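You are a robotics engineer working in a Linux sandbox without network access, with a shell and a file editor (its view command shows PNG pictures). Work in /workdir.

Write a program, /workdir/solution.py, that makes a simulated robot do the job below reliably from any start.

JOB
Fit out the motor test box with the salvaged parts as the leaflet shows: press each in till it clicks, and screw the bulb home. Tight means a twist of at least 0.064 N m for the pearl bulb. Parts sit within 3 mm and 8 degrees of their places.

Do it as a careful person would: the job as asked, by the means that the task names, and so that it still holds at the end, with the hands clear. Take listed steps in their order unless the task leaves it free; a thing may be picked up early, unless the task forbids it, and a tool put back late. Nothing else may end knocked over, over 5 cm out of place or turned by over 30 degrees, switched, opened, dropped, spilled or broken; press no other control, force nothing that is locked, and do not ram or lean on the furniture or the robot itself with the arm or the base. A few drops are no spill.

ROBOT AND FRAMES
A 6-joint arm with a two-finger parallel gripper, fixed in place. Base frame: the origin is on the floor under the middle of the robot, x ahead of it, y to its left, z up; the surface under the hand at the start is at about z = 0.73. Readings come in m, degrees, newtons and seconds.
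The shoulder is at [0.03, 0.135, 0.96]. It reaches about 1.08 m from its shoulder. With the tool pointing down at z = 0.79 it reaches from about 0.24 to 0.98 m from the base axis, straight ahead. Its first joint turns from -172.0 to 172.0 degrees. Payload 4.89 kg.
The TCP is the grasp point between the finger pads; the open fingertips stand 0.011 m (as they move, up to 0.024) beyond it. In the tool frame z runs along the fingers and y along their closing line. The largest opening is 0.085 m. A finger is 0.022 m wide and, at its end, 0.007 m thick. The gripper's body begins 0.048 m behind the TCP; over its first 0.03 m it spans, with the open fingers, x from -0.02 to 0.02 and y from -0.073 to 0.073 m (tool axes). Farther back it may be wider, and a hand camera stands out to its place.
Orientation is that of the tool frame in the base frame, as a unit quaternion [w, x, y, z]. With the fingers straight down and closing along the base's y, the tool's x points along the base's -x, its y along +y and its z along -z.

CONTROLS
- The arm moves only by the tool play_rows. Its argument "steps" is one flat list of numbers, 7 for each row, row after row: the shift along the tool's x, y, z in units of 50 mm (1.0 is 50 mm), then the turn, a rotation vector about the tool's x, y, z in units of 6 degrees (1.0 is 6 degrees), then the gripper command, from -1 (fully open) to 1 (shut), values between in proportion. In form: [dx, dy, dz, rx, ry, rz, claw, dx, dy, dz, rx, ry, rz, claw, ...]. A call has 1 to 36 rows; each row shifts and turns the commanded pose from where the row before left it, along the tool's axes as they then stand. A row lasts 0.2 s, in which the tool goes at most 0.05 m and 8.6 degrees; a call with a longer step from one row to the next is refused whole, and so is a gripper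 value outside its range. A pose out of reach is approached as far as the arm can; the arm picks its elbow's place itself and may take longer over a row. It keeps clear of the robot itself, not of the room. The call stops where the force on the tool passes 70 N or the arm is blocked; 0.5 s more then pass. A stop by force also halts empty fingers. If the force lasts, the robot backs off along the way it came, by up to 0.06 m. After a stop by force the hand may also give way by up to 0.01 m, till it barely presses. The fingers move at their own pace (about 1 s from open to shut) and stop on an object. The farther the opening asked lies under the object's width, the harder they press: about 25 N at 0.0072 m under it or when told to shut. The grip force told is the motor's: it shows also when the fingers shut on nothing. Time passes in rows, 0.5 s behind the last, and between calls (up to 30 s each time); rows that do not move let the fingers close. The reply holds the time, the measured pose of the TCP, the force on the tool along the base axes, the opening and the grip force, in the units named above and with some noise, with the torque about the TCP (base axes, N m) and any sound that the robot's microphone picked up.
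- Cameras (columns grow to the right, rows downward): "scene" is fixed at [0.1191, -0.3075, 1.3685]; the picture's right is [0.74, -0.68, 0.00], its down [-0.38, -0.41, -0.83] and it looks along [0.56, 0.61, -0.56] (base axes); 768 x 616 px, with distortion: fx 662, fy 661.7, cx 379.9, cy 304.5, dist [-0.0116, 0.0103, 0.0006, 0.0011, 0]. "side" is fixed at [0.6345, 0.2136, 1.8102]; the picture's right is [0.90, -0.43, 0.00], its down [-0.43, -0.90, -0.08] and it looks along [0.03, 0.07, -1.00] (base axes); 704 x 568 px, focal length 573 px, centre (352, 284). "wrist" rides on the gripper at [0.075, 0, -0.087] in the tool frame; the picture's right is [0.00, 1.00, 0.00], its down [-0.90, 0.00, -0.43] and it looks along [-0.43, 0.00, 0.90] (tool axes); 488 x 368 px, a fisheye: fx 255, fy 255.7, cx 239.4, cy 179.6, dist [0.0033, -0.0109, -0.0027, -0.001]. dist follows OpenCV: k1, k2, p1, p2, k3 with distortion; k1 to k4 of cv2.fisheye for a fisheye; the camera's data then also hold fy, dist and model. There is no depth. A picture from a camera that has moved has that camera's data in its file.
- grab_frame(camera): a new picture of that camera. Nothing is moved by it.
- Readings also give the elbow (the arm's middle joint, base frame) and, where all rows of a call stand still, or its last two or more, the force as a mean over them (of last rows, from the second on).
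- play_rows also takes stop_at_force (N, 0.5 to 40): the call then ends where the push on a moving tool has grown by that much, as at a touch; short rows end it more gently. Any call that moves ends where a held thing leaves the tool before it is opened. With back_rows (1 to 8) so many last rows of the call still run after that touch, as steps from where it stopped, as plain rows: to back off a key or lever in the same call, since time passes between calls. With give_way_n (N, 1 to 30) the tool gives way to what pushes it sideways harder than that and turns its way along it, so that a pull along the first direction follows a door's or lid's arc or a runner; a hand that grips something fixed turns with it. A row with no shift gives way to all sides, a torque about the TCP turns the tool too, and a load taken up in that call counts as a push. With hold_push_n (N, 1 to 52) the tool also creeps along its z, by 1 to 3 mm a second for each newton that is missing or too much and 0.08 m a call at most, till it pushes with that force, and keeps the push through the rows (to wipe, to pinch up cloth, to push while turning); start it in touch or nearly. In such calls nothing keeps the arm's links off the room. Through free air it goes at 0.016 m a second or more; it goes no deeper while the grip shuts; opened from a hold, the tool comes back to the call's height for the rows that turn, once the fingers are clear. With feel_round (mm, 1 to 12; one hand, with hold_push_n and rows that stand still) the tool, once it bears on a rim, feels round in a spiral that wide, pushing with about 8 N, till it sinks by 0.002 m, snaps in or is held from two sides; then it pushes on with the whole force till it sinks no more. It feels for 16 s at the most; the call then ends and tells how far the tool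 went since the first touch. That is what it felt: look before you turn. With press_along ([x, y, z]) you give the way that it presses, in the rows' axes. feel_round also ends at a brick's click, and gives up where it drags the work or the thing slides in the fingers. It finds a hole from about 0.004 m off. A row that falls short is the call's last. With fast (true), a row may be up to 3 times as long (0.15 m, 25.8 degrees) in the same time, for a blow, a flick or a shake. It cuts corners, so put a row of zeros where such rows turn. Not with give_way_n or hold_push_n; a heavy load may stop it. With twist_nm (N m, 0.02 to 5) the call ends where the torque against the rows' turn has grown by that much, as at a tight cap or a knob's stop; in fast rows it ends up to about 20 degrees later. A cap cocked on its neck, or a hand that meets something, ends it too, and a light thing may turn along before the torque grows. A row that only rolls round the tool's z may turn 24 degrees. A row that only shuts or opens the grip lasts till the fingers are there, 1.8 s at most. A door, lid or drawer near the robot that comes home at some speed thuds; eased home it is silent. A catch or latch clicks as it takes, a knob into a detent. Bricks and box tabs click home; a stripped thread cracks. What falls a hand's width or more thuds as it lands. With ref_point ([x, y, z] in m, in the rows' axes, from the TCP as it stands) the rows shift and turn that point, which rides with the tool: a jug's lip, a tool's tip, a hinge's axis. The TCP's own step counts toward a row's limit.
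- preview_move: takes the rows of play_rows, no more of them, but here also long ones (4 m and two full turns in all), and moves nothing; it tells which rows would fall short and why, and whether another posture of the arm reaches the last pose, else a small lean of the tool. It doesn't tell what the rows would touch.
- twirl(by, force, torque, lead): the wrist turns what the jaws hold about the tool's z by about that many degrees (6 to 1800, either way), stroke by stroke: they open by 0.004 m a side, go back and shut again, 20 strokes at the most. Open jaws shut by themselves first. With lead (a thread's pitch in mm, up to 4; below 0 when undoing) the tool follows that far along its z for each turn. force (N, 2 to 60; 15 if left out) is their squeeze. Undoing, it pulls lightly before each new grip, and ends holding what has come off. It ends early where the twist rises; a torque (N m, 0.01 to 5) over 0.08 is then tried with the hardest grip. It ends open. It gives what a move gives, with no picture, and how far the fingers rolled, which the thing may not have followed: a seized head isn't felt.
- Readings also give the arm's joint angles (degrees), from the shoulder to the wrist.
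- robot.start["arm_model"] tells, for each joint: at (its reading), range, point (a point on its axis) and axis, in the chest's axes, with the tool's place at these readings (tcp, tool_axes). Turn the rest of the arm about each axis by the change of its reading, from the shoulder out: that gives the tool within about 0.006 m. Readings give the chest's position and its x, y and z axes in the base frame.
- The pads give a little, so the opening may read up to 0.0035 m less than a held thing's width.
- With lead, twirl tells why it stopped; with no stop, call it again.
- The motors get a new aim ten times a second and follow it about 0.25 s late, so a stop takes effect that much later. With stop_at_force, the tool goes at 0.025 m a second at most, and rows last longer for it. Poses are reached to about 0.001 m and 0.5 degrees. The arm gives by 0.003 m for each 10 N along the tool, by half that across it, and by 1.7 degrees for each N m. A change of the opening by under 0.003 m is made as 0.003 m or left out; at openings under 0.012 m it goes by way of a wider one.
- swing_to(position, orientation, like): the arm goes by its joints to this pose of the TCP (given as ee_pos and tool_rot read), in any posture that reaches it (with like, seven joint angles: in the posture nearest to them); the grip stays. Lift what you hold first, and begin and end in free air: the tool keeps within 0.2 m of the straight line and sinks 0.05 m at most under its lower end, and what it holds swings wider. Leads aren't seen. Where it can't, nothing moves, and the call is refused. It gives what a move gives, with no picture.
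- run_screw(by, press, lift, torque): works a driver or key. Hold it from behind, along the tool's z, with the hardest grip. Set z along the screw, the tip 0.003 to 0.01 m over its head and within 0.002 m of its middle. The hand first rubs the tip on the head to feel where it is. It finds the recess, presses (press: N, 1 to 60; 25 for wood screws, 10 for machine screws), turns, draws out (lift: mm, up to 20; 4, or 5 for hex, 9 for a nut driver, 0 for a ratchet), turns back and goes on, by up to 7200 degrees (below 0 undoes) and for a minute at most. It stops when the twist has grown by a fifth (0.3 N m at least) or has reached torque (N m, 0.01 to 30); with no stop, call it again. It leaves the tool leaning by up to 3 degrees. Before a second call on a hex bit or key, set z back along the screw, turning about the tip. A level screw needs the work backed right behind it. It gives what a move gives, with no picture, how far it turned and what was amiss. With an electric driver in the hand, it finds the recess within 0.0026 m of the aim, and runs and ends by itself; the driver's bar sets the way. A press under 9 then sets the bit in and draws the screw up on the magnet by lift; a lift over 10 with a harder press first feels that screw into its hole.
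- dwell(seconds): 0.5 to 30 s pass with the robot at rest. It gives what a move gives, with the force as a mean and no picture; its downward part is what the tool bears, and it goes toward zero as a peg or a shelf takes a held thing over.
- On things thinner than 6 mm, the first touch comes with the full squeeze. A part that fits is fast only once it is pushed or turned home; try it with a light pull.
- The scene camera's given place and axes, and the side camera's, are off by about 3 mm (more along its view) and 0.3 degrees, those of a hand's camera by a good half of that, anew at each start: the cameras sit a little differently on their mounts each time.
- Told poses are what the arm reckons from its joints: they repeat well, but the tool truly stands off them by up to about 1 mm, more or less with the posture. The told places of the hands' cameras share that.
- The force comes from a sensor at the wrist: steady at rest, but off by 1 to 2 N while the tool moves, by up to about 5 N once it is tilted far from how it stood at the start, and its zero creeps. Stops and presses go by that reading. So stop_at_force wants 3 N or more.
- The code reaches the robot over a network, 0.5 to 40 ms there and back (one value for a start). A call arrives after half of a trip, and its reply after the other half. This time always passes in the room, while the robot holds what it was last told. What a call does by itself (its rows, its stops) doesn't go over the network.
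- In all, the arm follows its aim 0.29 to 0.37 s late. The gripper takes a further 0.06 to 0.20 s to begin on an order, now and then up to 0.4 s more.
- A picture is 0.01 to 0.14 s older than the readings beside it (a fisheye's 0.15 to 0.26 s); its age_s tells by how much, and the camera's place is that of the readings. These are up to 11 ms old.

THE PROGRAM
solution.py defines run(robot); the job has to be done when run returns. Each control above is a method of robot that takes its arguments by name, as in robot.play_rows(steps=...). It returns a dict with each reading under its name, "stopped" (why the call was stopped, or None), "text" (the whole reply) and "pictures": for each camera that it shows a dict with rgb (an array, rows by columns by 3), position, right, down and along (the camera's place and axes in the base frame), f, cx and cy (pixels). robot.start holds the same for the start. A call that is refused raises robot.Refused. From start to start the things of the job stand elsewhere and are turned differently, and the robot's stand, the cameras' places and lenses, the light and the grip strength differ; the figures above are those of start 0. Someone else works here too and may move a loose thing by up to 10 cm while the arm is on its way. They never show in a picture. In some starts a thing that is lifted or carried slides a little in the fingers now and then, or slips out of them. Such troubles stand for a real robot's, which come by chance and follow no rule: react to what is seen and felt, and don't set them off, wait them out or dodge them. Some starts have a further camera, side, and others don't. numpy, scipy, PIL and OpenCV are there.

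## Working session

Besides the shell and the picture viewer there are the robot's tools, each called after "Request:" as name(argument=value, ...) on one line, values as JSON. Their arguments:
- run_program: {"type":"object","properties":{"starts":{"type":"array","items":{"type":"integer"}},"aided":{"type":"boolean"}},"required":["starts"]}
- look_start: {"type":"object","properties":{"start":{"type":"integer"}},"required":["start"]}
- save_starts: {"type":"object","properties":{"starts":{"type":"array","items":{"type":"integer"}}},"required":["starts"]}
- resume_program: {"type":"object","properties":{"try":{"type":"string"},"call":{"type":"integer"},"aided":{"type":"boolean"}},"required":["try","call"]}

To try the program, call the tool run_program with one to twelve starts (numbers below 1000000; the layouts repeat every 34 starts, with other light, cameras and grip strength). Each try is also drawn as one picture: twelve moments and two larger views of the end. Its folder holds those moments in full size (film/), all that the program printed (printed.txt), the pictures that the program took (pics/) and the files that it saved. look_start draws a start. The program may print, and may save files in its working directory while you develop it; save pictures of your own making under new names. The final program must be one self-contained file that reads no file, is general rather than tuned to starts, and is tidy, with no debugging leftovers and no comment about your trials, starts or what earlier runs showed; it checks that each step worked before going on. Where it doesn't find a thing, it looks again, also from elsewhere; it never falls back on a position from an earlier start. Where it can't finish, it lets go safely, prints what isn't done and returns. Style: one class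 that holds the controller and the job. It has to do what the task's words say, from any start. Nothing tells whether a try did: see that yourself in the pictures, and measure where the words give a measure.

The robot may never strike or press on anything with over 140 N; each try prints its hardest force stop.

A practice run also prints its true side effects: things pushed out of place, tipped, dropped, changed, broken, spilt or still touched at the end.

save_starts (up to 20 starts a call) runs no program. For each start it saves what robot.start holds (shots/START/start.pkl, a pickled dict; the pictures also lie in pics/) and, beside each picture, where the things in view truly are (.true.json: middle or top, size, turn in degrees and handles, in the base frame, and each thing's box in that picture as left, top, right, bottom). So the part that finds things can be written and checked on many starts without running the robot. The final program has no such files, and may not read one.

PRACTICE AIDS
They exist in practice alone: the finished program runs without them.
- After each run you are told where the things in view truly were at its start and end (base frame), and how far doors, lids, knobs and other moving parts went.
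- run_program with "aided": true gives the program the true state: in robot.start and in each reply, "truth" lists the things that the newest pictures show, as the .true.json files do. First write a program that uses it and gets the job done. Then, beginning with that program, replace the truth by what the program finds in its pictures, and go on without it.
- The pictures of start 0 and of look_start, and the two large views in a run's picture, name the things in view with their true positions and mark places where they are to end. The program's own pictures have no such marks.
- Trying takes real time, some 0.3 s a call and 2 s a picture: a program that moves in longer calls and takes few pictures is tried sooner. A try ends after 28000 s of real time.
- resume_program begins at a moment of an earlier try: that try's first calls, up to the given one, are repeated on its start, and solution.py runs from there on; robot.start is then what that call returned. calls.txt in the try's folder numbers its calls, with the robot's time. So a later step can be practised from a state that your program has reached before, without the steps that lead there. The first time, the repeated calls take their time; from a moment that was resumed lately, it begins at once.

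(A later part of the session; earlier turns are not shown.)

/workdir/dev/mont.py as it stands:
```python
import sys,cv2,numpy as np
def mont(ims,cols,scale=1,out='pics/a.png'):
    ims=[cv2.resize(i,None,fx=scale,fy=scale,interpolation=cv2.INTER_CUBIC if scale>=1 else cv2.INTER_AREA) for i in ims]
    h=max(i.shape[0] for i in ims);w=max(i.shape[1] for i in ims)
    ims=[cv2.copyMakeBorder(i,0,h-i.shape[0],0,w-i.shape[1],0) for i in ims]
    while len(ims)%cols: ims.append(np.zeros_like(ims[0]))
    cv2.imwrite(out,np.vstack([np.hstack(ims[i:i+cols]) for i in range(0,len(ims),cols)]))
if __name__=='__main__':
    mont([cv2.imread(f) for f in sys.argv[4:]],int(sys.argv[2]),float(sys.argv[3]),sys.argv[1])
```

```bash
cd /workdir && cat src/60_grasps.py; cat dev/t20.py dev/h_log.py dev/lg.py dev/dump.py dev/ed.py dev/data.py build.py
```

```text
# ---------------------------------------------------------------- grasps

HOVER = 0.04
LEAST_GAP = 0.001
FINGER_PLAY = 0.006
MOST_LEAN = 70


def rounded_skin(solid, spacing):
    """Points spread over a solid's surface, with its edges rounded off."""
    points = skin(solid._replace(pose=frame()), spacing)
    core = np.clip(points, solid.rounding - solid.half, solid.half - solid.rounding)
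    if solid.form != "box":
        core[:, :2] = unit(points[:, :2]) * np.minimum(length(points[:, :2]), solid.half[0] - solid.rounding)[:, None]
    return carry(solid.pose, core + unit(points - core) * solid.rounding)


def pad_contacts(points, tips):
    """For pads that come along y with their tips at the given (x, z): the y at which each one stops, and
    the middle and the radius of the patch that it touches."""
    points = points[points[:, 1] > points[:, 1].max() - 0.0045]
    aside, beyond = np.abs(points[:, 0] - tips[:, :1]), points[:, 2] - tips[:, 1:]
    stop = np.where((aside < PAD_WIDTH / 2 + 0.002) & (beyond < 0.002), points[:, 1], 0).max(1)
    touch = ((aside < PAD_WIDTH / 2 - 0.001) & (beyond < -0.001) & (beyond > -PAD_LENGTH)
             & (points[:, 1] > stop[:, None] - 0.0003))
    count = touch.sum(1) + 1e-9
    middle = touch @ points / count[:, None]
    spread = np.sqrt(np.abs(touch @ length(points) ** 2 / count - length(middle) ** 2))
    return stop, middle, spread * (count > 5)


@lru_cache(maxsize=2)
def grasps_of(name):
    """All ways to hold a part: the tool in the part's frame, the width, and how good each is for carrying
    and for pressing the part in."""
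    kind, rows = KINDS[name], []
    surface = np.vstack([rounded_skin(solid, 0.0013) for solid in kind.bulk])
    tips = lattice(np.arange(-15, 16, 2.5), np.arange(-6, 23, 2)) * MM
    sides = [(frame(), about("z", np.arange(0, 360, 15 if kind.round else 180)))]
    if not kind.round:
        sides.append((about("z", 90), about("z", [0, 180])))
    if not kind.screws:
        sides += [(about("x", way), about("z", [0])) for way in (-90, 90)]
    for (side, copies), lean in product(sides, np.arange(-180, 180, 7.5)):
        centred = frame(kind.middle) @ side @ DOWN @ about("y", lean)
        points = carry(inverse(centred), surface)
        (left, left_at, left_spread), (right, right_at, right_spread) = (
            pad_contacts(points * (1, way, 1), tips) for way in (1, -1))
        width, spread = left + right, np.minimum(left_spread, right_spread)
        contact = (left_at + right_at * (1, -1, 1)) / 2
        held_at = carry(centred, contact)
        carrying = (np.tanh(spread / 0.005) - 8 * length(contact[:, ::2] - tips + (0, 0.012))
                    - 8 * length(held_at - kind.middle) - 0.3 * abs(centred[2, 1]))
        pressing = carrying + 50 * spread - 50 * length(held_at[:, :2]) - 8 * held_at[:, 2]
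        tools = centred @ frame(np.column_stack([tips[:, 0], (left - right) / 2, tips[:, 1] - tip_reach(width)]))
        good = ((spread > 0.002) & (length((left_at - right_at)[:, ::2]) < 0.002)
                & (tips[:, 1] - points[:, 2].min() < 0.05))
        rows += [(copy @ tools[good], width[good], carrying[good], pressing[good]) for copy in copies]
    tools, width, carrying, pressing = map(np.concatenate, zip(*rows))
    return SimpleNamespace(tools=np.float32(tools), width=np.round(width, 3), carrying=carrying, pressing=pressing)


def above(tools, height):
    """The poses moved upwards, but at right angles to the closing line, so that the fingers slide off a part."""
    closing = tools[..., :3, 1]
    return shifted(tools, height * unit(UP - closing * closing[..., 2:]))


def tightness(gap):
    return np.where(gap > LEAST_GAP, 0.8 * np.exp(-np.abs(gap) / 0.0015), np.inf)


def station(name, pose, solids, role="table", among=True):
    """A pose of a part, with a first and hopeful rating of each grasp there."""
    grasps = grasps_of(name)
    lean = np.degrees(np.arccos(np.clip(-grasps.tools[:, :3, 2] @ pose[2, :3], -1, 1)))
    gap, stretch = np.zeros((2, len(lean)))
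    some = np.flatnonzero(among & (lean < MOST_LEAN) & (np.abs(grasps.tools[:, :3, 1] @ pose[2, :3]) < 0.75))
    tools = pose @ grasps.tools[some]
    stretch[some] = np.maximum(1 - np.degrees(arm_joints(tools)[:, 2]) / 32, 0)
    gap[some] = reachable(tools) * 0.008
    for pieces, margin in ((slice(0, 2), 0), (slice(-3, None), 0.003)):
        for width in np.unique(grasps.width[gap > LEAST_GAP]):
            some = (gap > LEAST_GAP) & (grasps.width == width)
            corners = corners_of(hand_solids(round(width / MM))[pieces])
            gap[some] = np.minimum(gap[some], gaps(carry(pose @ grasps.tools[some], corners), solids, 0.012).min(1) - margin)
    cost = 0.1 * lean / 45 + 0.1 * (lean / 45) ** 3 + 0.6 * stretch
    return SimpleNamespace(name=name, pose=pose, solids=solids, role=role, cost=np.float32(cost),
                           ease=np.float32(-cost - tightness(gap)), checked=gap <= LEAST_GAP)


def check_grasps(place, numbers):
    """Rate some grasps at a station in full: hand and arm, shut and open, and on the way in and out."""
    grasps = grasps_of(place.name)
    numbers = numbers[~place.checked[numbers]]
    place.checked[numbers] = True
    for width in np.unique(grasps.width[numbers]):
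        for play, height in ((FINGER_PLAY, 0), (0, 0), (FINGER_PLAY, 0.015), (FINGER_PLAY, HOVER)):
            some = numbers[(grasps.width[numbers] == width) & np.isfinite(place.ease[numbers])]
            if len(some):
                tools = above(place.pose @ grasps.tools[some], height)
                gap = clearance(tools, width + play, place.solids, limit=0.008) * reachable(tools)
                place.ease[some] = np.minimum(place.ease[some], -place.cost[some] - tightness(gap))


def transfer(source, target):
    """The best grasp that takes a part from one station to another, or None."""
    grasps = grasps_of(source.name)
    while True:
        worth = (grasps.pressing if target.role == "socket" else grasps.carrying) + source.ease + target.ease
        best = worth.argmax()
        if not np.isfinite(worth[best]):
            return None
        if source.checked[best] and target.checked[best]:
            return SimpleNamespace(worth=worth[best], grasp=grasps.tools[best], width=grasps.width[best],
                                   source=source, target=target)
        numbers = np.flatnonzero(np.isfinite(worth) & ~(source.checked & target.checked))
        numbers = numbers[np.argsort(-worth[numbers])[:40]]
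        check_grasps(source, numbers)
        check_grasps(target, numbers[np.isfinite(source.ease[numbers])])


def best_transfer(source, targets):
    return max(filter(None, (transfer(source, target) for target in targets)),
               key=lambda move: move.worth, default=None)


def socket_poses(name):
    """The poses of a part that is home in each of its sockets; for the bulb, where its thread begins."""
    if KINDS[name].screws:
        return [frame(np.array([*LAMP_SOCKET, LAMP_SOCKET_TOP - 14]) * MM)]
    return [frame((x * MM, y * MM, SOCKET_TOP * MM - PIN_LENGTH)) for kind, x, y, _ in SOCKETS if kind == name]


def holder_poses(name):
    """The poses of a part that stands in each of its holders on the board."""
    foot = 12 if KINDS[name].screws else 14
    return [frame(np.array([x, y, foot]) * MM, (0, 0, turn)) for kind, x, y, _, _, turn in HOLDERS if kind == name]


def resting_poses(kind, step=60):
    """The ways in which a part rests firmly on a flat top."""
    if kind.round:
        turns = about("x", 90 - 14 * kind.screws) @ about("z", [0] if kind.screws else np.arange(0, 360, step))
    elif kind.label:
        turns = np.vstack([[frame()], about("x", 90) @ about("z", [0, 90, 180, 270])])
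    else:
        side, end = (98, 103) if len(kind.body) > 1 else (90, 90)
        turns = np.vstack([about("x", [-side, side]), about("y", [-end, end])])
    poses = turns @ frame(-kind.middle)
    return shifted(poses, -np.outer(carry(poses, kind.points)[..., 2].min(1), UP))


def free_spots(board, solids):
    """A few roomy places on the table round the board."""
    spots = carry(board, np.vstack([lattice([-0.225], np.arange(-0.36, 0.37, 0.06), [0]),
                                  lattice(np.arange(-0.14, 0.1, 0.06), [0.4], [0])]))
    room = gaps(spots + 0.02 * UP, [solid for solid in solids if solid.half.max() < 0.3], 0.14)
    worth = np.where(room > 0.05, room - 0.4 * np.abs(length(spots - SHOULDER) - 0.66), -np.inf)
    chosen = []
    while len(chosen) < 3 and np.isfinite(worth.max()):
        chosen.append(spots[worth.argmax()])
        worth[length(spots - chosen[-1]) < 0.15] = -np.inf
    return chosen


def table_moves(source, board):
    """Moves that lay a part down on the table, where it is easier to take."""
    rests = resting_poses(KINDS[source.name])
    rests = rests[np.argsort(-rests[:, 2, :3] @ source.pose[2, :3])]
    for spot, rest, spin in product(free_spots(board, source.solids), rests, (180, 135, 225, 90, 270, 45, 315, 0)):
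        heading = np.degrees(np.arctan2(spot[1], spot[0]) - np.arctan2(rest[1, 2], rest[0, 2]))
        pose = frame(spot, (0, 0, heading + spin)) @ rest
        yield from filter(None, [transfer(source, station(source.name, pose, source.solids, among=np.isfinite(source.ease)))])


def source_station(name, pose, solids):
    """The station at which a part can be taken, if need be by fingers that turn it a little as they shut; or None."""
    middle = middle_of(KINDS[name], pose)
    axes = np.vstack([pose[:3, :3].T, -pose[:3, :3].T])
    for turn in np.vstack([(0, 0, 0), 13 * axes, 26 * axes]):
        source = station(name, frame(middle, turn) @ shifted(pose, -middle), solids)
        if transfer(source, source):
            return source
    return None


def plan_move(name, pose, socket, board, solids, direct):
    """The next move of a part: into its socket, or to a place from which it gets there better; or None."""
    kind = KINDS[name]
    source = source_station(name, pose, solids)
    if source is None:
        return None
    spins = range(0, 360, 360 if kind.label else 45 if kind.screws else 180)
    goals = [station(name, socket @ about("z", spin), solids, "socket") for spin in spins]
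    best = best_transfer(source, goals) if direct and np.allclose(source.pose, pose) else None
    enough, moves = -0.5, table_moves(source, board)
    while not (best and best.worth > enough) and (move := next(moves, None)):
        onward = best_transfer(station(name, move.target.pose, solids), goals)
        move.worth = min(move.worth, onward.worth) - 0.4 if onward else move.worth - 3 - tilt_of(move.target.pose) / 90
        best = move if best is None or move.worth > best.worth else best
        enough -= 0.07
    return best


from data import *
from multiprocessing import Pool
R0=pickle.load(open('dev/fit2.pkl','rb'))
def one(s):
    d=data(s); rs=[dict(r) for r in R0 if r['s']==s]; line=''; t0=time.time()
    for name in KINDS:
        for r,sock in zip([r for r in rs if r['kind']==name],d.rig@socket_poses(name)):
            l=' '+name[:3]
            for step in range(4):
                sol=d.fixed+[x for o in rs if o is not r for x in placed(o['pose'],KINDS[o['kind']].bulk)]
                m=plan_move(name,r['pose'],sock,d.rig,sol)
                if m is None: l+='!NONE'; break
                a,b=180-tilt(r['pose']@m.grasp),180-tilt(m.target.pose@m.grasp); r['pose']=m.target.pose
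                l+=('%.1f'%m.worth if m.target.role=='socket' else 'T')+'(%d,%d)'%(a,b)
                if m.target.role=='socket': break
            r['pose']=sock
            if step or m is None or m.worth<-.3: line+=l
    return '%d %.0fs'%(s,time.time()-t0)+line
if __name__=='__main__':
    print('\n'.join(Pool(2).map(one,list(map(int,sys.argv[1:])) or range(34),1)))
import pickle,time,traceback,resource,builtins
np.set_printoptions(precision=1,suppress=True,linewidth=200)
_NAME={'porcelain fuse':'fuse','red jumper link':'jumper link','green pilot light':'pilot light','pearl bulb':'bulb'}
_H={'jumper link':36,'fuse':40.6,'blue relay':38,'black relay':40,'pilot light':46,'yellow capacitor':56,'grey capacitor':68,'bulb':71.5}
class _Spy:
    def __init__(s,r): s.r=r; s.start=r.start; s.Refused=r.Refused; s.n=0; s.t=0; s.truth=[]; s.last={}; s.pics=0
    def __getattr__(s,name):
        def call(**k):
            if s.t>1500: raise SystemError("time cap")
            rep=getattr(s.r,name)(**k); s.n+=1; s.t=rep.get('time',s.t)
            if name=='grab_frame': s.truth=rep.get('truth',[]); s.pics+=1
            else:
                s.last=rep
                if rep.get('heard') or 'hold_push_n' in k or name=='twirl' or rep['stopped']:
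                    _log('     ',name,{a:b for a,b in k.items() if a not in('steps','press_along')},(rep['stopped'] or '')[:70],*[(a[-11:],rep[a]) for a in('heard','the tool went since the first touch','mean force','opening','fingers rolled') if a in rep])
            return rep
        return call
def _log(*a):
    with open('log.txt','a') as f: builtins.print('[%d %.0f p%d]'%(_R.n,_R.t,_R.pics),*a,file=f)
def print(*a): builtins.print(*a); _log('!!',*a)
def _true(part,pose):
    if pose is None: return None
    c=carry(pose,np.array([[0,0,_H[part.name]/2000]]))[0]
    T=[t for t in _R.truth if _NAME.get(t['name'],t['name'])==part.name]
    return min(T,key=lambda t:length(c-t['centre'])) if T else None
def _err(part,pose):
    t=_true(part,pose)
    if t is None: return ''
    c=carry(pose,np.array([[0,0,_H[part.name]/2000]]))[0]; yaw=np.degrees(np.arctan2(-pose[1,1],-pose[0,1])); m=360 if part.kind.label else 180
    return 'ERR %s tilt %.0f/%d yaw %.0f'%((t['centre']-c)*1000,tilt_of(pose),t['tilt'],(t['yaw']-yaw+m/2)%m-m/2)
def _plain(v): return dict(rgb=v.rgb,lens=tuple(v.lens),tool=v.tool,pose=v.pose,clear=v.clear>0,balance=v.balance)
def _state(f): return dict(rig=f.box,board=f.board,leaflet=f.leaflet,mount=f.mount,aim=f.aim,tool=f.tool,claw=f.claw,opening=f.opening,parts=[{k:v for k,v in vars(p).items() if k!='kind'} for p in f.parts],held=[p is f.held for p in f.parts],truth=_R.truth,n=_R.n)
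def _dump(f,tag,part,views,**k):
    pickle.dump(dict(_state(f),views=[_plain(v) for v in views],part=[p is part for p in f.parts].index(True),**k),open('%s_%03d.pkl'%(tag,_R.n),'wb'))
def _wrap(name,after=None,before=None):
    orig=getattr(BoxFitter,name)
    def w(self,*a,**k):
        b=before(self,*a) if before else None
        r=orig(self,*a,**k)
        if after: after(self,r,*a)
        return r
    setattr(BoxFitter,name,w)
def _rigpos(f,p): return (inverse(f.box)@p)[:3,3]*1000
_glance=glance; _G=[None]
_gh=glance_in_hand
def glance_in_hand(*a,**k): _G[0]=_gh(*a,**k); _log('  in hand q%.2f shift %.1f'%(_G[0].quality,_G[0].shift*1000),_err(_F[0].held,a[2]),_err(_F[0].held,_G[0].pose) if _G[0].shift>.003 else ''); _dump(_F[0],'hand',_F[0].held,[a[1]],grip0=_F[0].held.grip); return _G[0]
_F=[None]
_wrap('__init__',lambda f,r,*a:_F.__setitem__(0,f))
_wrap('measure_box',lambda f,r,*a:_log('  box',r,(inverse(f.board)@f.box)[:3,3]*1000,'%.2f'%turn_of(inverse(f.board)@f.box)[2]))
def glance(*a,**k): _G[0]=_glance(*a,**k); return _G[0]
_wrap('advance',before=lambda f,p:(_log('==',p.name),_dump(f,'adv',p,[])))
_wrap('measure',lambda f,r,p:(_log('  measure',len(f.views),'views',r and 'q%.2f lead %.0f at %s %s'%(r.quality,r.lead,_rigpos(f,r.pose),_err(p,r.pose) or 'tilt %.0f'%tilt_of(r.pose))),len(f.views)==3 and r or _dump(f,'meas',p,f.views)))
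_wrap('lies_there',lambda f,r,p:(_log('  lies_there',r,'q%.2f shift %.1f'%(_G[0].quality,_G[0].shift*1000),_err(p,p.pose)),_dump(f,'lies',p,f.views[-1:])))
_wrap('pick_up',before=lambda f,p,m:_log('  pick -> %s worth %.2f width %.0f lean %.0f,%.0f'%(m.target.role,m.worth,m.width*1000,180-tilt_of(p.pose@m.grasp),180-tilt_of(m.target.pose@m.grasp))))
_wrap('sweep',before=lambda f,*a:_log('  sweep'))
_wrap('spot_missing',lambda f,r,*a:_log('  missing after survey',[p.name for p in f.parts if p.pose is None]),lambda f,*a:_dump(f,'surv',next(p for p in f.parts if p.pose is None),f.views))
for _n in('press_home','screw_home','put_aside','clear_way'): _wrap(_n,before=lambda f,*a,_n=_n:_log('  '+_n))
def run(robot):
    global _R
    cv2.setNumThreads(1); _R=_Spy(robot); t0=time.time()
    try: BoxFitter(_R).run()
    except Exception: print(traceback.format_exc()[-900:])
    print('sim %.0f real %.0f cpu %.0f mem %d'%(_R.t,time.time()-t0,time.process_time(),resource.getrusage(0).ru_maxrss/1024)); builtins.print(' '*1500)
def restore(robot,path):
    global _R
    cv2.setNumThreads(1); _R=_Spy(robot); d=pickle.load(open(path,'rb')); _R.n=d['n']
    _R.start=robot.dwell(seconds=.5); _R.n+=1; f=BoxFitter(_R)
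    f.box=d['rig']
    for k in('leaflet','mount','aim','claw'): setattr(f,k,d[k])
    f.board=d.get('board',d['rig'])
    f.parts=[SimpleNamespace(kind=KINDS[p['name']],**p) for p in d['parts']]
    f.held=f.parts[d['held'].index(True)] if any(d['held']) else None
    return f,f.parts[d['part']]
import sys,re,glob
for f in sys.argv[1:]:
    s=open(f if f.endswith('txt') else f'/workdir/runs/{f}/log.txt').read()
    s=s.replace("play_rows {'hold_push_n': 28, 'feel_round': 3}",'PUSH').replace("play_rows ","")
    s=re.sub(r"stopped in row \d+: it sank and bears again, or is held from two sides;",'sank',s)
    s=re.sub(r"stopped in row (\d+): the force on the tool changed by as much as was \w*",r'touch\1',s)
    s=re.sub(r"\[(\d+) \d+ p\d+\] ==",r"\1==",s); s=re.sub(r"\n\[\d+ \d+ p\d+\] +"," | ",s)
    s=s.replace("('heard', ","(").replace("'first touch', ","").replace("'mean force', ","F").replace("'opening', ","").replace("0.00",".00").replace('lies_there','lies')
    s=re.sub(r" +"," ",s)
    print(s)
from data import *
def load(path):
    d=SimpleNamespace(**pickle.load(open(path,'rb')))
    d.views=[SimpleNamespace(**dict(v,lens=Lens(*v['lens']),clear=np.float32(v['clear']))) for v in d.views]
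    d.parts=[SimpleNamespace(kind=KINDS[p['name']],**p) for p in d.parts]; d.p=d.parts[d.part]
    d.fixed=placed(getattr(d,'board',d.rig),BOARD_SOLIDS)+placed(d.rig,BOX_SOLIDS)+placed(d.leaflet,LEAFLET_SOLIDS)
    d.solids=d.fixed+[s for p in d.parts if p is not d.p and p.pose is not None for s in placed(p.pose,p.kind.bulk)]
    return d
def true_of(d,pose):
    c=centre(d.p.name,pose); T=[t for t in d.truth if NAME.get(t['name'],t['name'])==d.p.name]
    return min(T,key=lambda t:length(c-t['centre'])) if T else None
def edit(f,*pairs):
    s=open('/workdir/'+f).read()
    for a,b in pairs:
        if isinstance(a,tuple): i=s.index(a[0]); j=s.index(a[1],i+1) if a[1] else len(s); s=s[:i]+b+s[j:]; continue
        assert a in s,(f,a)
        s=s.replace(a,b)
    open('/workdir/'+f,'w').write(s)
from load import *
NAME={'porcelain fuse':'fuse','red jumper link':'jumper link','green pilot light':'pilot light','pearl bulb':'bulb'}
def data(s,cal=True):
    d=pickle.load(open(sorted(glob.glob(f'/workdir/runs/0[01][0189]_start{s}/data.pkl'))[0],'rb'))
    d['views']=[SimpleNamespace(rgb=v['rgb'],lens=Lens(*v['lens']),tool=v['tool'],pose=v['pose'],clear=d['clear']) for v in d['views']]
    for k in('truth','end'):
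        d[k+'_all']=d[k]
        d[k]=[dict(t,kind=NAME.get(t['name'],t['name'])) for t in d[k] if t['size'][0]<.1 and 'screw' not in t['name']]
    if cal:
        d['rig'],d['mount']=pickle.load(open('/workdir/dev/calib.pkl','rb'))[s]
        d['fixed']=placed(d['rig'],BOARD_SOLIDS+BOX_SOLIDS)+placed(d['leaflet'],LEAFLET_SOLIDS)
        for v in d['views']:
            v.pose=v.tool@d['mount']
            if hasattr(S,'white_balance'): v.balance=white_balance(v,d['fixed'])
    return SimpleNamespace(**d)
def crop(v,c,n=160,res=.0005):
    eye=v.pose[:3,3]; z=unit(c-eye); up=UP if abs(z[2])<.97 else -v.pose[:3,1]
    x=unit(np.cross(z,up)); y=np.cross(z,x); g=(np.arange(n)-(n-1)/2)*res
    px=project(v.lens,v.pose,c+g[None,:,None]*x+g[:,None,None]*y)
    return sample(v.rgb,px,cv2.INTER_CUBIC),sample(v.clear,px)
def near_views(d,c,k=6):
    out=[]
    for v in d.views:
        if sample(v.clear,project(v.lens,v.pose,c+lattice(*[[-.012,.012]]*3))[None]).min()>.9: out.append(v)
    return sorted(out,key=lambda v:length(v.pose[:3,3]-c))[:k]
H={'jumper link':36,'fuse':40.6,'blue relay':38,'black relay':40,'pilot light':46,'yellow capacitor':56,'grey capacitor':68,'bulb':71.5}
def centre(k,p): return carry(p,np.array([[0,0,H[k]/2000]]))[0]
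def tilt(p): return np.degrees(np.arccos(np.clip(p[2,2],-1,1)))
def tyaw(p): return np.degrees(np.arctan2(-p[1,1],-p[0,1]))
def rigoff(d,s):
    b={t['name']:t for t in d.truth_all+d.end_all+truth0(s)}['motor test box']; return d.rig[:3,3]-(*b['centre'][:2],.73)
def show(patch,solids=(),ev=None,k=1.5,cut=35,off=(0,0)):
    im=np.clip(patch.rgb,0,255).astype(np.uint8) if ev is None else np.dstack([np.uint8(patch.evidence[ev]*127+128)]*3)
    im=big(im,k)
    if len(solids):
        pts=outline(patch,placed(frame(patch.pose[:3,:2]@np.array(off,float)),solids),.0015)[0]
        for u in (patch_pixels(patch,pts)+.5)*k-.5:
            x,y=np.round(u).astype(int)
            if 0<=x<len(im) and 0<=y<len(im): im[y,x]=(255,255,0)
    c=int(cut*k); return im[c:len(im)-c,c:len(im)-c].copy()
def moved(d,t): return not any(e['kind']==t['kind'] and length(np.subtract(e['centre'],t['centre']))<.002 for e in d.end)
import glob,sys
s=''.join(open(f).read() for f in sorted(glob.glob('/workdir/src/*.py')))
for f in sys.argv[1:]: s+='\n\n'+open(f).read()
open('/workdir/solution.py','w').write(s); compile(s,'solution.py','exec'); print(len(s.splitlines()),'lines')
```

```bash
cd /workdir && export OMP_NUM_THREADS=1 OPENBLAS_NUM_THREADS=1 && sed -i 's/m=plan_move(name,r\[.pose.\],sock,d.rig,sol)/m=plan_move(name,r["pose"],sock,d.rig,sol,True)/' dev/t20.py && cat dev/load.py && time python3 dev/t20.py
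```

```text
import glob,sys,os,pickle,json,time
sys.path.insert(0,'/workdir/dev')
_src=''.join(open(f).read() for f in sorted(glob.glob('/workdir/src/*.py')))
open('/workdir/dev/_all.py','w').write(_src)
import _all as S
from _all import *
from mont import mont
np.set_printoptions(precision=4,suppress=True,linewidth=200)
cv2.setNumThreads(1)
def start(s): return pickle.load(open(f'/workdir/shots/{s}/start.pkl','rb'))
def truth0(s):
    seen={}
    for c in ('scene','side','wrist'):
        for t in json.load(open(f'/workdir/shots/{s}/pics/000_{c}.true.json'))['things']: seen[(t['name'],tuple(t['centre']))]=t
    return list(seen.values())
def wire(im,view,solids,col=(255,255,0),k=1,off=(0,0)):
    for s in solids:
        if s.form=='box':
            c=lattice(*[[-1,1]]*3); segs=[np.linspace(a,b,12) for i,a in enumerate(c) for b in c[:i] if np.abs(a-b).sum()==2]
        else:
            a=np.linspace(0,2*np.pi,30); segs=[np.c_[np.cos(a),np.sin(a),0*a+z] for z in ((-1,1) if s.form=='rod' else (0,))]
        for g in segs:
            uv=(project(view.lens,view.pose,carry(s.pose,g*s.half))-off+.5)*k-.5
            cv2.polylines(im,[np.round(uv*8).astype(np.int32)],False,col,1,cv2.LINE_AA,3)
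def big(rgb,k): return cv2.resize(np.ascontiguousarray(rgb[...,::-1]),None,fx=k,fy=k,interpolation=cv2.INTER_CUBIC)
0 12s jum-0.6(23,67) fusT(1,0)-0.7(67,30) blaT(15,15)0.2(37,52)
1 14s jumT(1,0)-0.4(52,37) fusT(5,7)-0.7(67,30) fusT(8,7)-0.7(67,30) fusT(29,47)-0.1(50,52)
2 11s jumT(1,0)-0.4(52,37) fus-0.8(38,60) blaT(0,0)0.2(37,52)
3 13s jumT(0,0)-0.4(22,67) fus-0.9(38,59) fus-0.9(31,67) fusT(13,60)-0.1(35,67)
4 13s jumT(1,0)-0.4(22,67) fusT(44,32)-0.1(35,67) fusT(0,0)-0.7(67,30)
5 14s fusT(1,0)-0.7(67,30) fusT(1,0)-0.7(67,30) bluT(0,0)0.1(37,52) gre-0.5(46,45)
6 11s jum-0.4(31,60) fus-0.8(38,60) fusT(0,0)-0.7(67,30) fus-0.7(68,30) blu-0.5(44,45)
7 14s fusT(10,15)-0.7(67,30) fus-0.8(38,60) fus-0.8(30,67) bluT(7,7)0.2(45,45) blaT(0,0)0.2(37,52) pilT(12,15)-0.2(60,30)
8 12s fus-0.8(39,59) greT(19,0)0.4(44,45)
9 10s jumT(29,30)0.3(37,52) jumT(1,0)-0.4(30,60)
10 13s fusT(3,0)-0.7(67,30) fusT(0,0)-0.7(67,30) fusT(16,17)-0.1(35,67) pilT(5,15)-0.2(60,30)
11 13s jumT(7,7)-0.4(22,67) fusT(1,0)-0.7(67,30) fusT(19,19)-0.1(35,67) pil-0.3(22,67) greT(10,33)-0.2(46,45)
12 14s jumT(0,0)-0.4(30,59) fusT(24,39)-0.1(35,67) fus-1.0(37,59) greT(14,21)0.4(52,37)
13 17s jum-0.4(30,59) fusT(0,0)-0.7(67,30) fusT(0,0)-0.7(67,30) fus-1.0(38,59)
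14 9s fus-0.3(1,52)
15 12s fusT(14,14)-0.7(67,30)
16 14s jum-0.4(53,37) fusT(1,0)-0.7(67,30) fusT(1,2)-0.1(50,52)
17 11s fus-0.7(67,30)
18 13s jum-0.5(31,59) fus-0.8(38,59) fusT(0,0)-0.7(67,30)
19 13s fusT(21,15)-0.7(67,30)
20 15s fusT(0,0)-0.7(67,30) fus-0.7(29,67) greT(30,30)0.4(45,45)
21 15s fusT(0,0)-0.7(67,30) fusT(44,32)-0.1(35,67) yelT(15,16)0.2(37,52) greT(22,26)0.4(45,45)
22 11s
23 10s fus-0.8(38,59) fusT(0,0)-0.7(67,30)
24 15s jumT(1,0)-0.4(22,67) fusT(16,15)-0.7(67,30) fus-0.4(1,67) yelT(13,21)0.1(44,45)
25 24s fusT(8,0)-0.7(67,30) fus-0.7(37,60) fusT(38,53)-0.5(50,52) yelT(1,30)0.2(44,45)
26 13s jumT(1,0)-0.4(30,59) fus-0.8(68,30) pilT(13,15)-0.2(60,30)
27 15s jum-0.4(31,59) fus-0.5(1,59) fus-0.8(38,59) fusT(0,0)-0.7(67,30) blaT(7,7)0.2(37,52)
28 14s fusT(44,32)-0.1(50,52) bluT(6,7)0.2(45,45)
29 12s fusT(56,19)-0.1(35,67)
30 13s fus-0.8(38,59)
31 14s jumT(0,0)-0.4(52,37) pil-0.4(23,67)
32 15s jumT(0,0)-0.4(22,67) fusT(11,10)-0.7(67,30) fus-1.0(53,45) greT(37,39)0.4(45,45)
33 15s fusT(0,0)-0.7(67,30) fusT(2,2)-0.1(50,52) greT(22,0)0.4(45,45)
real	3m53.624s
user	7m25.552s
sys	0m6.353s
```

```bash
cd /workdir && python3 build.py dev/h_log.py
```

```text
1771 lines
```

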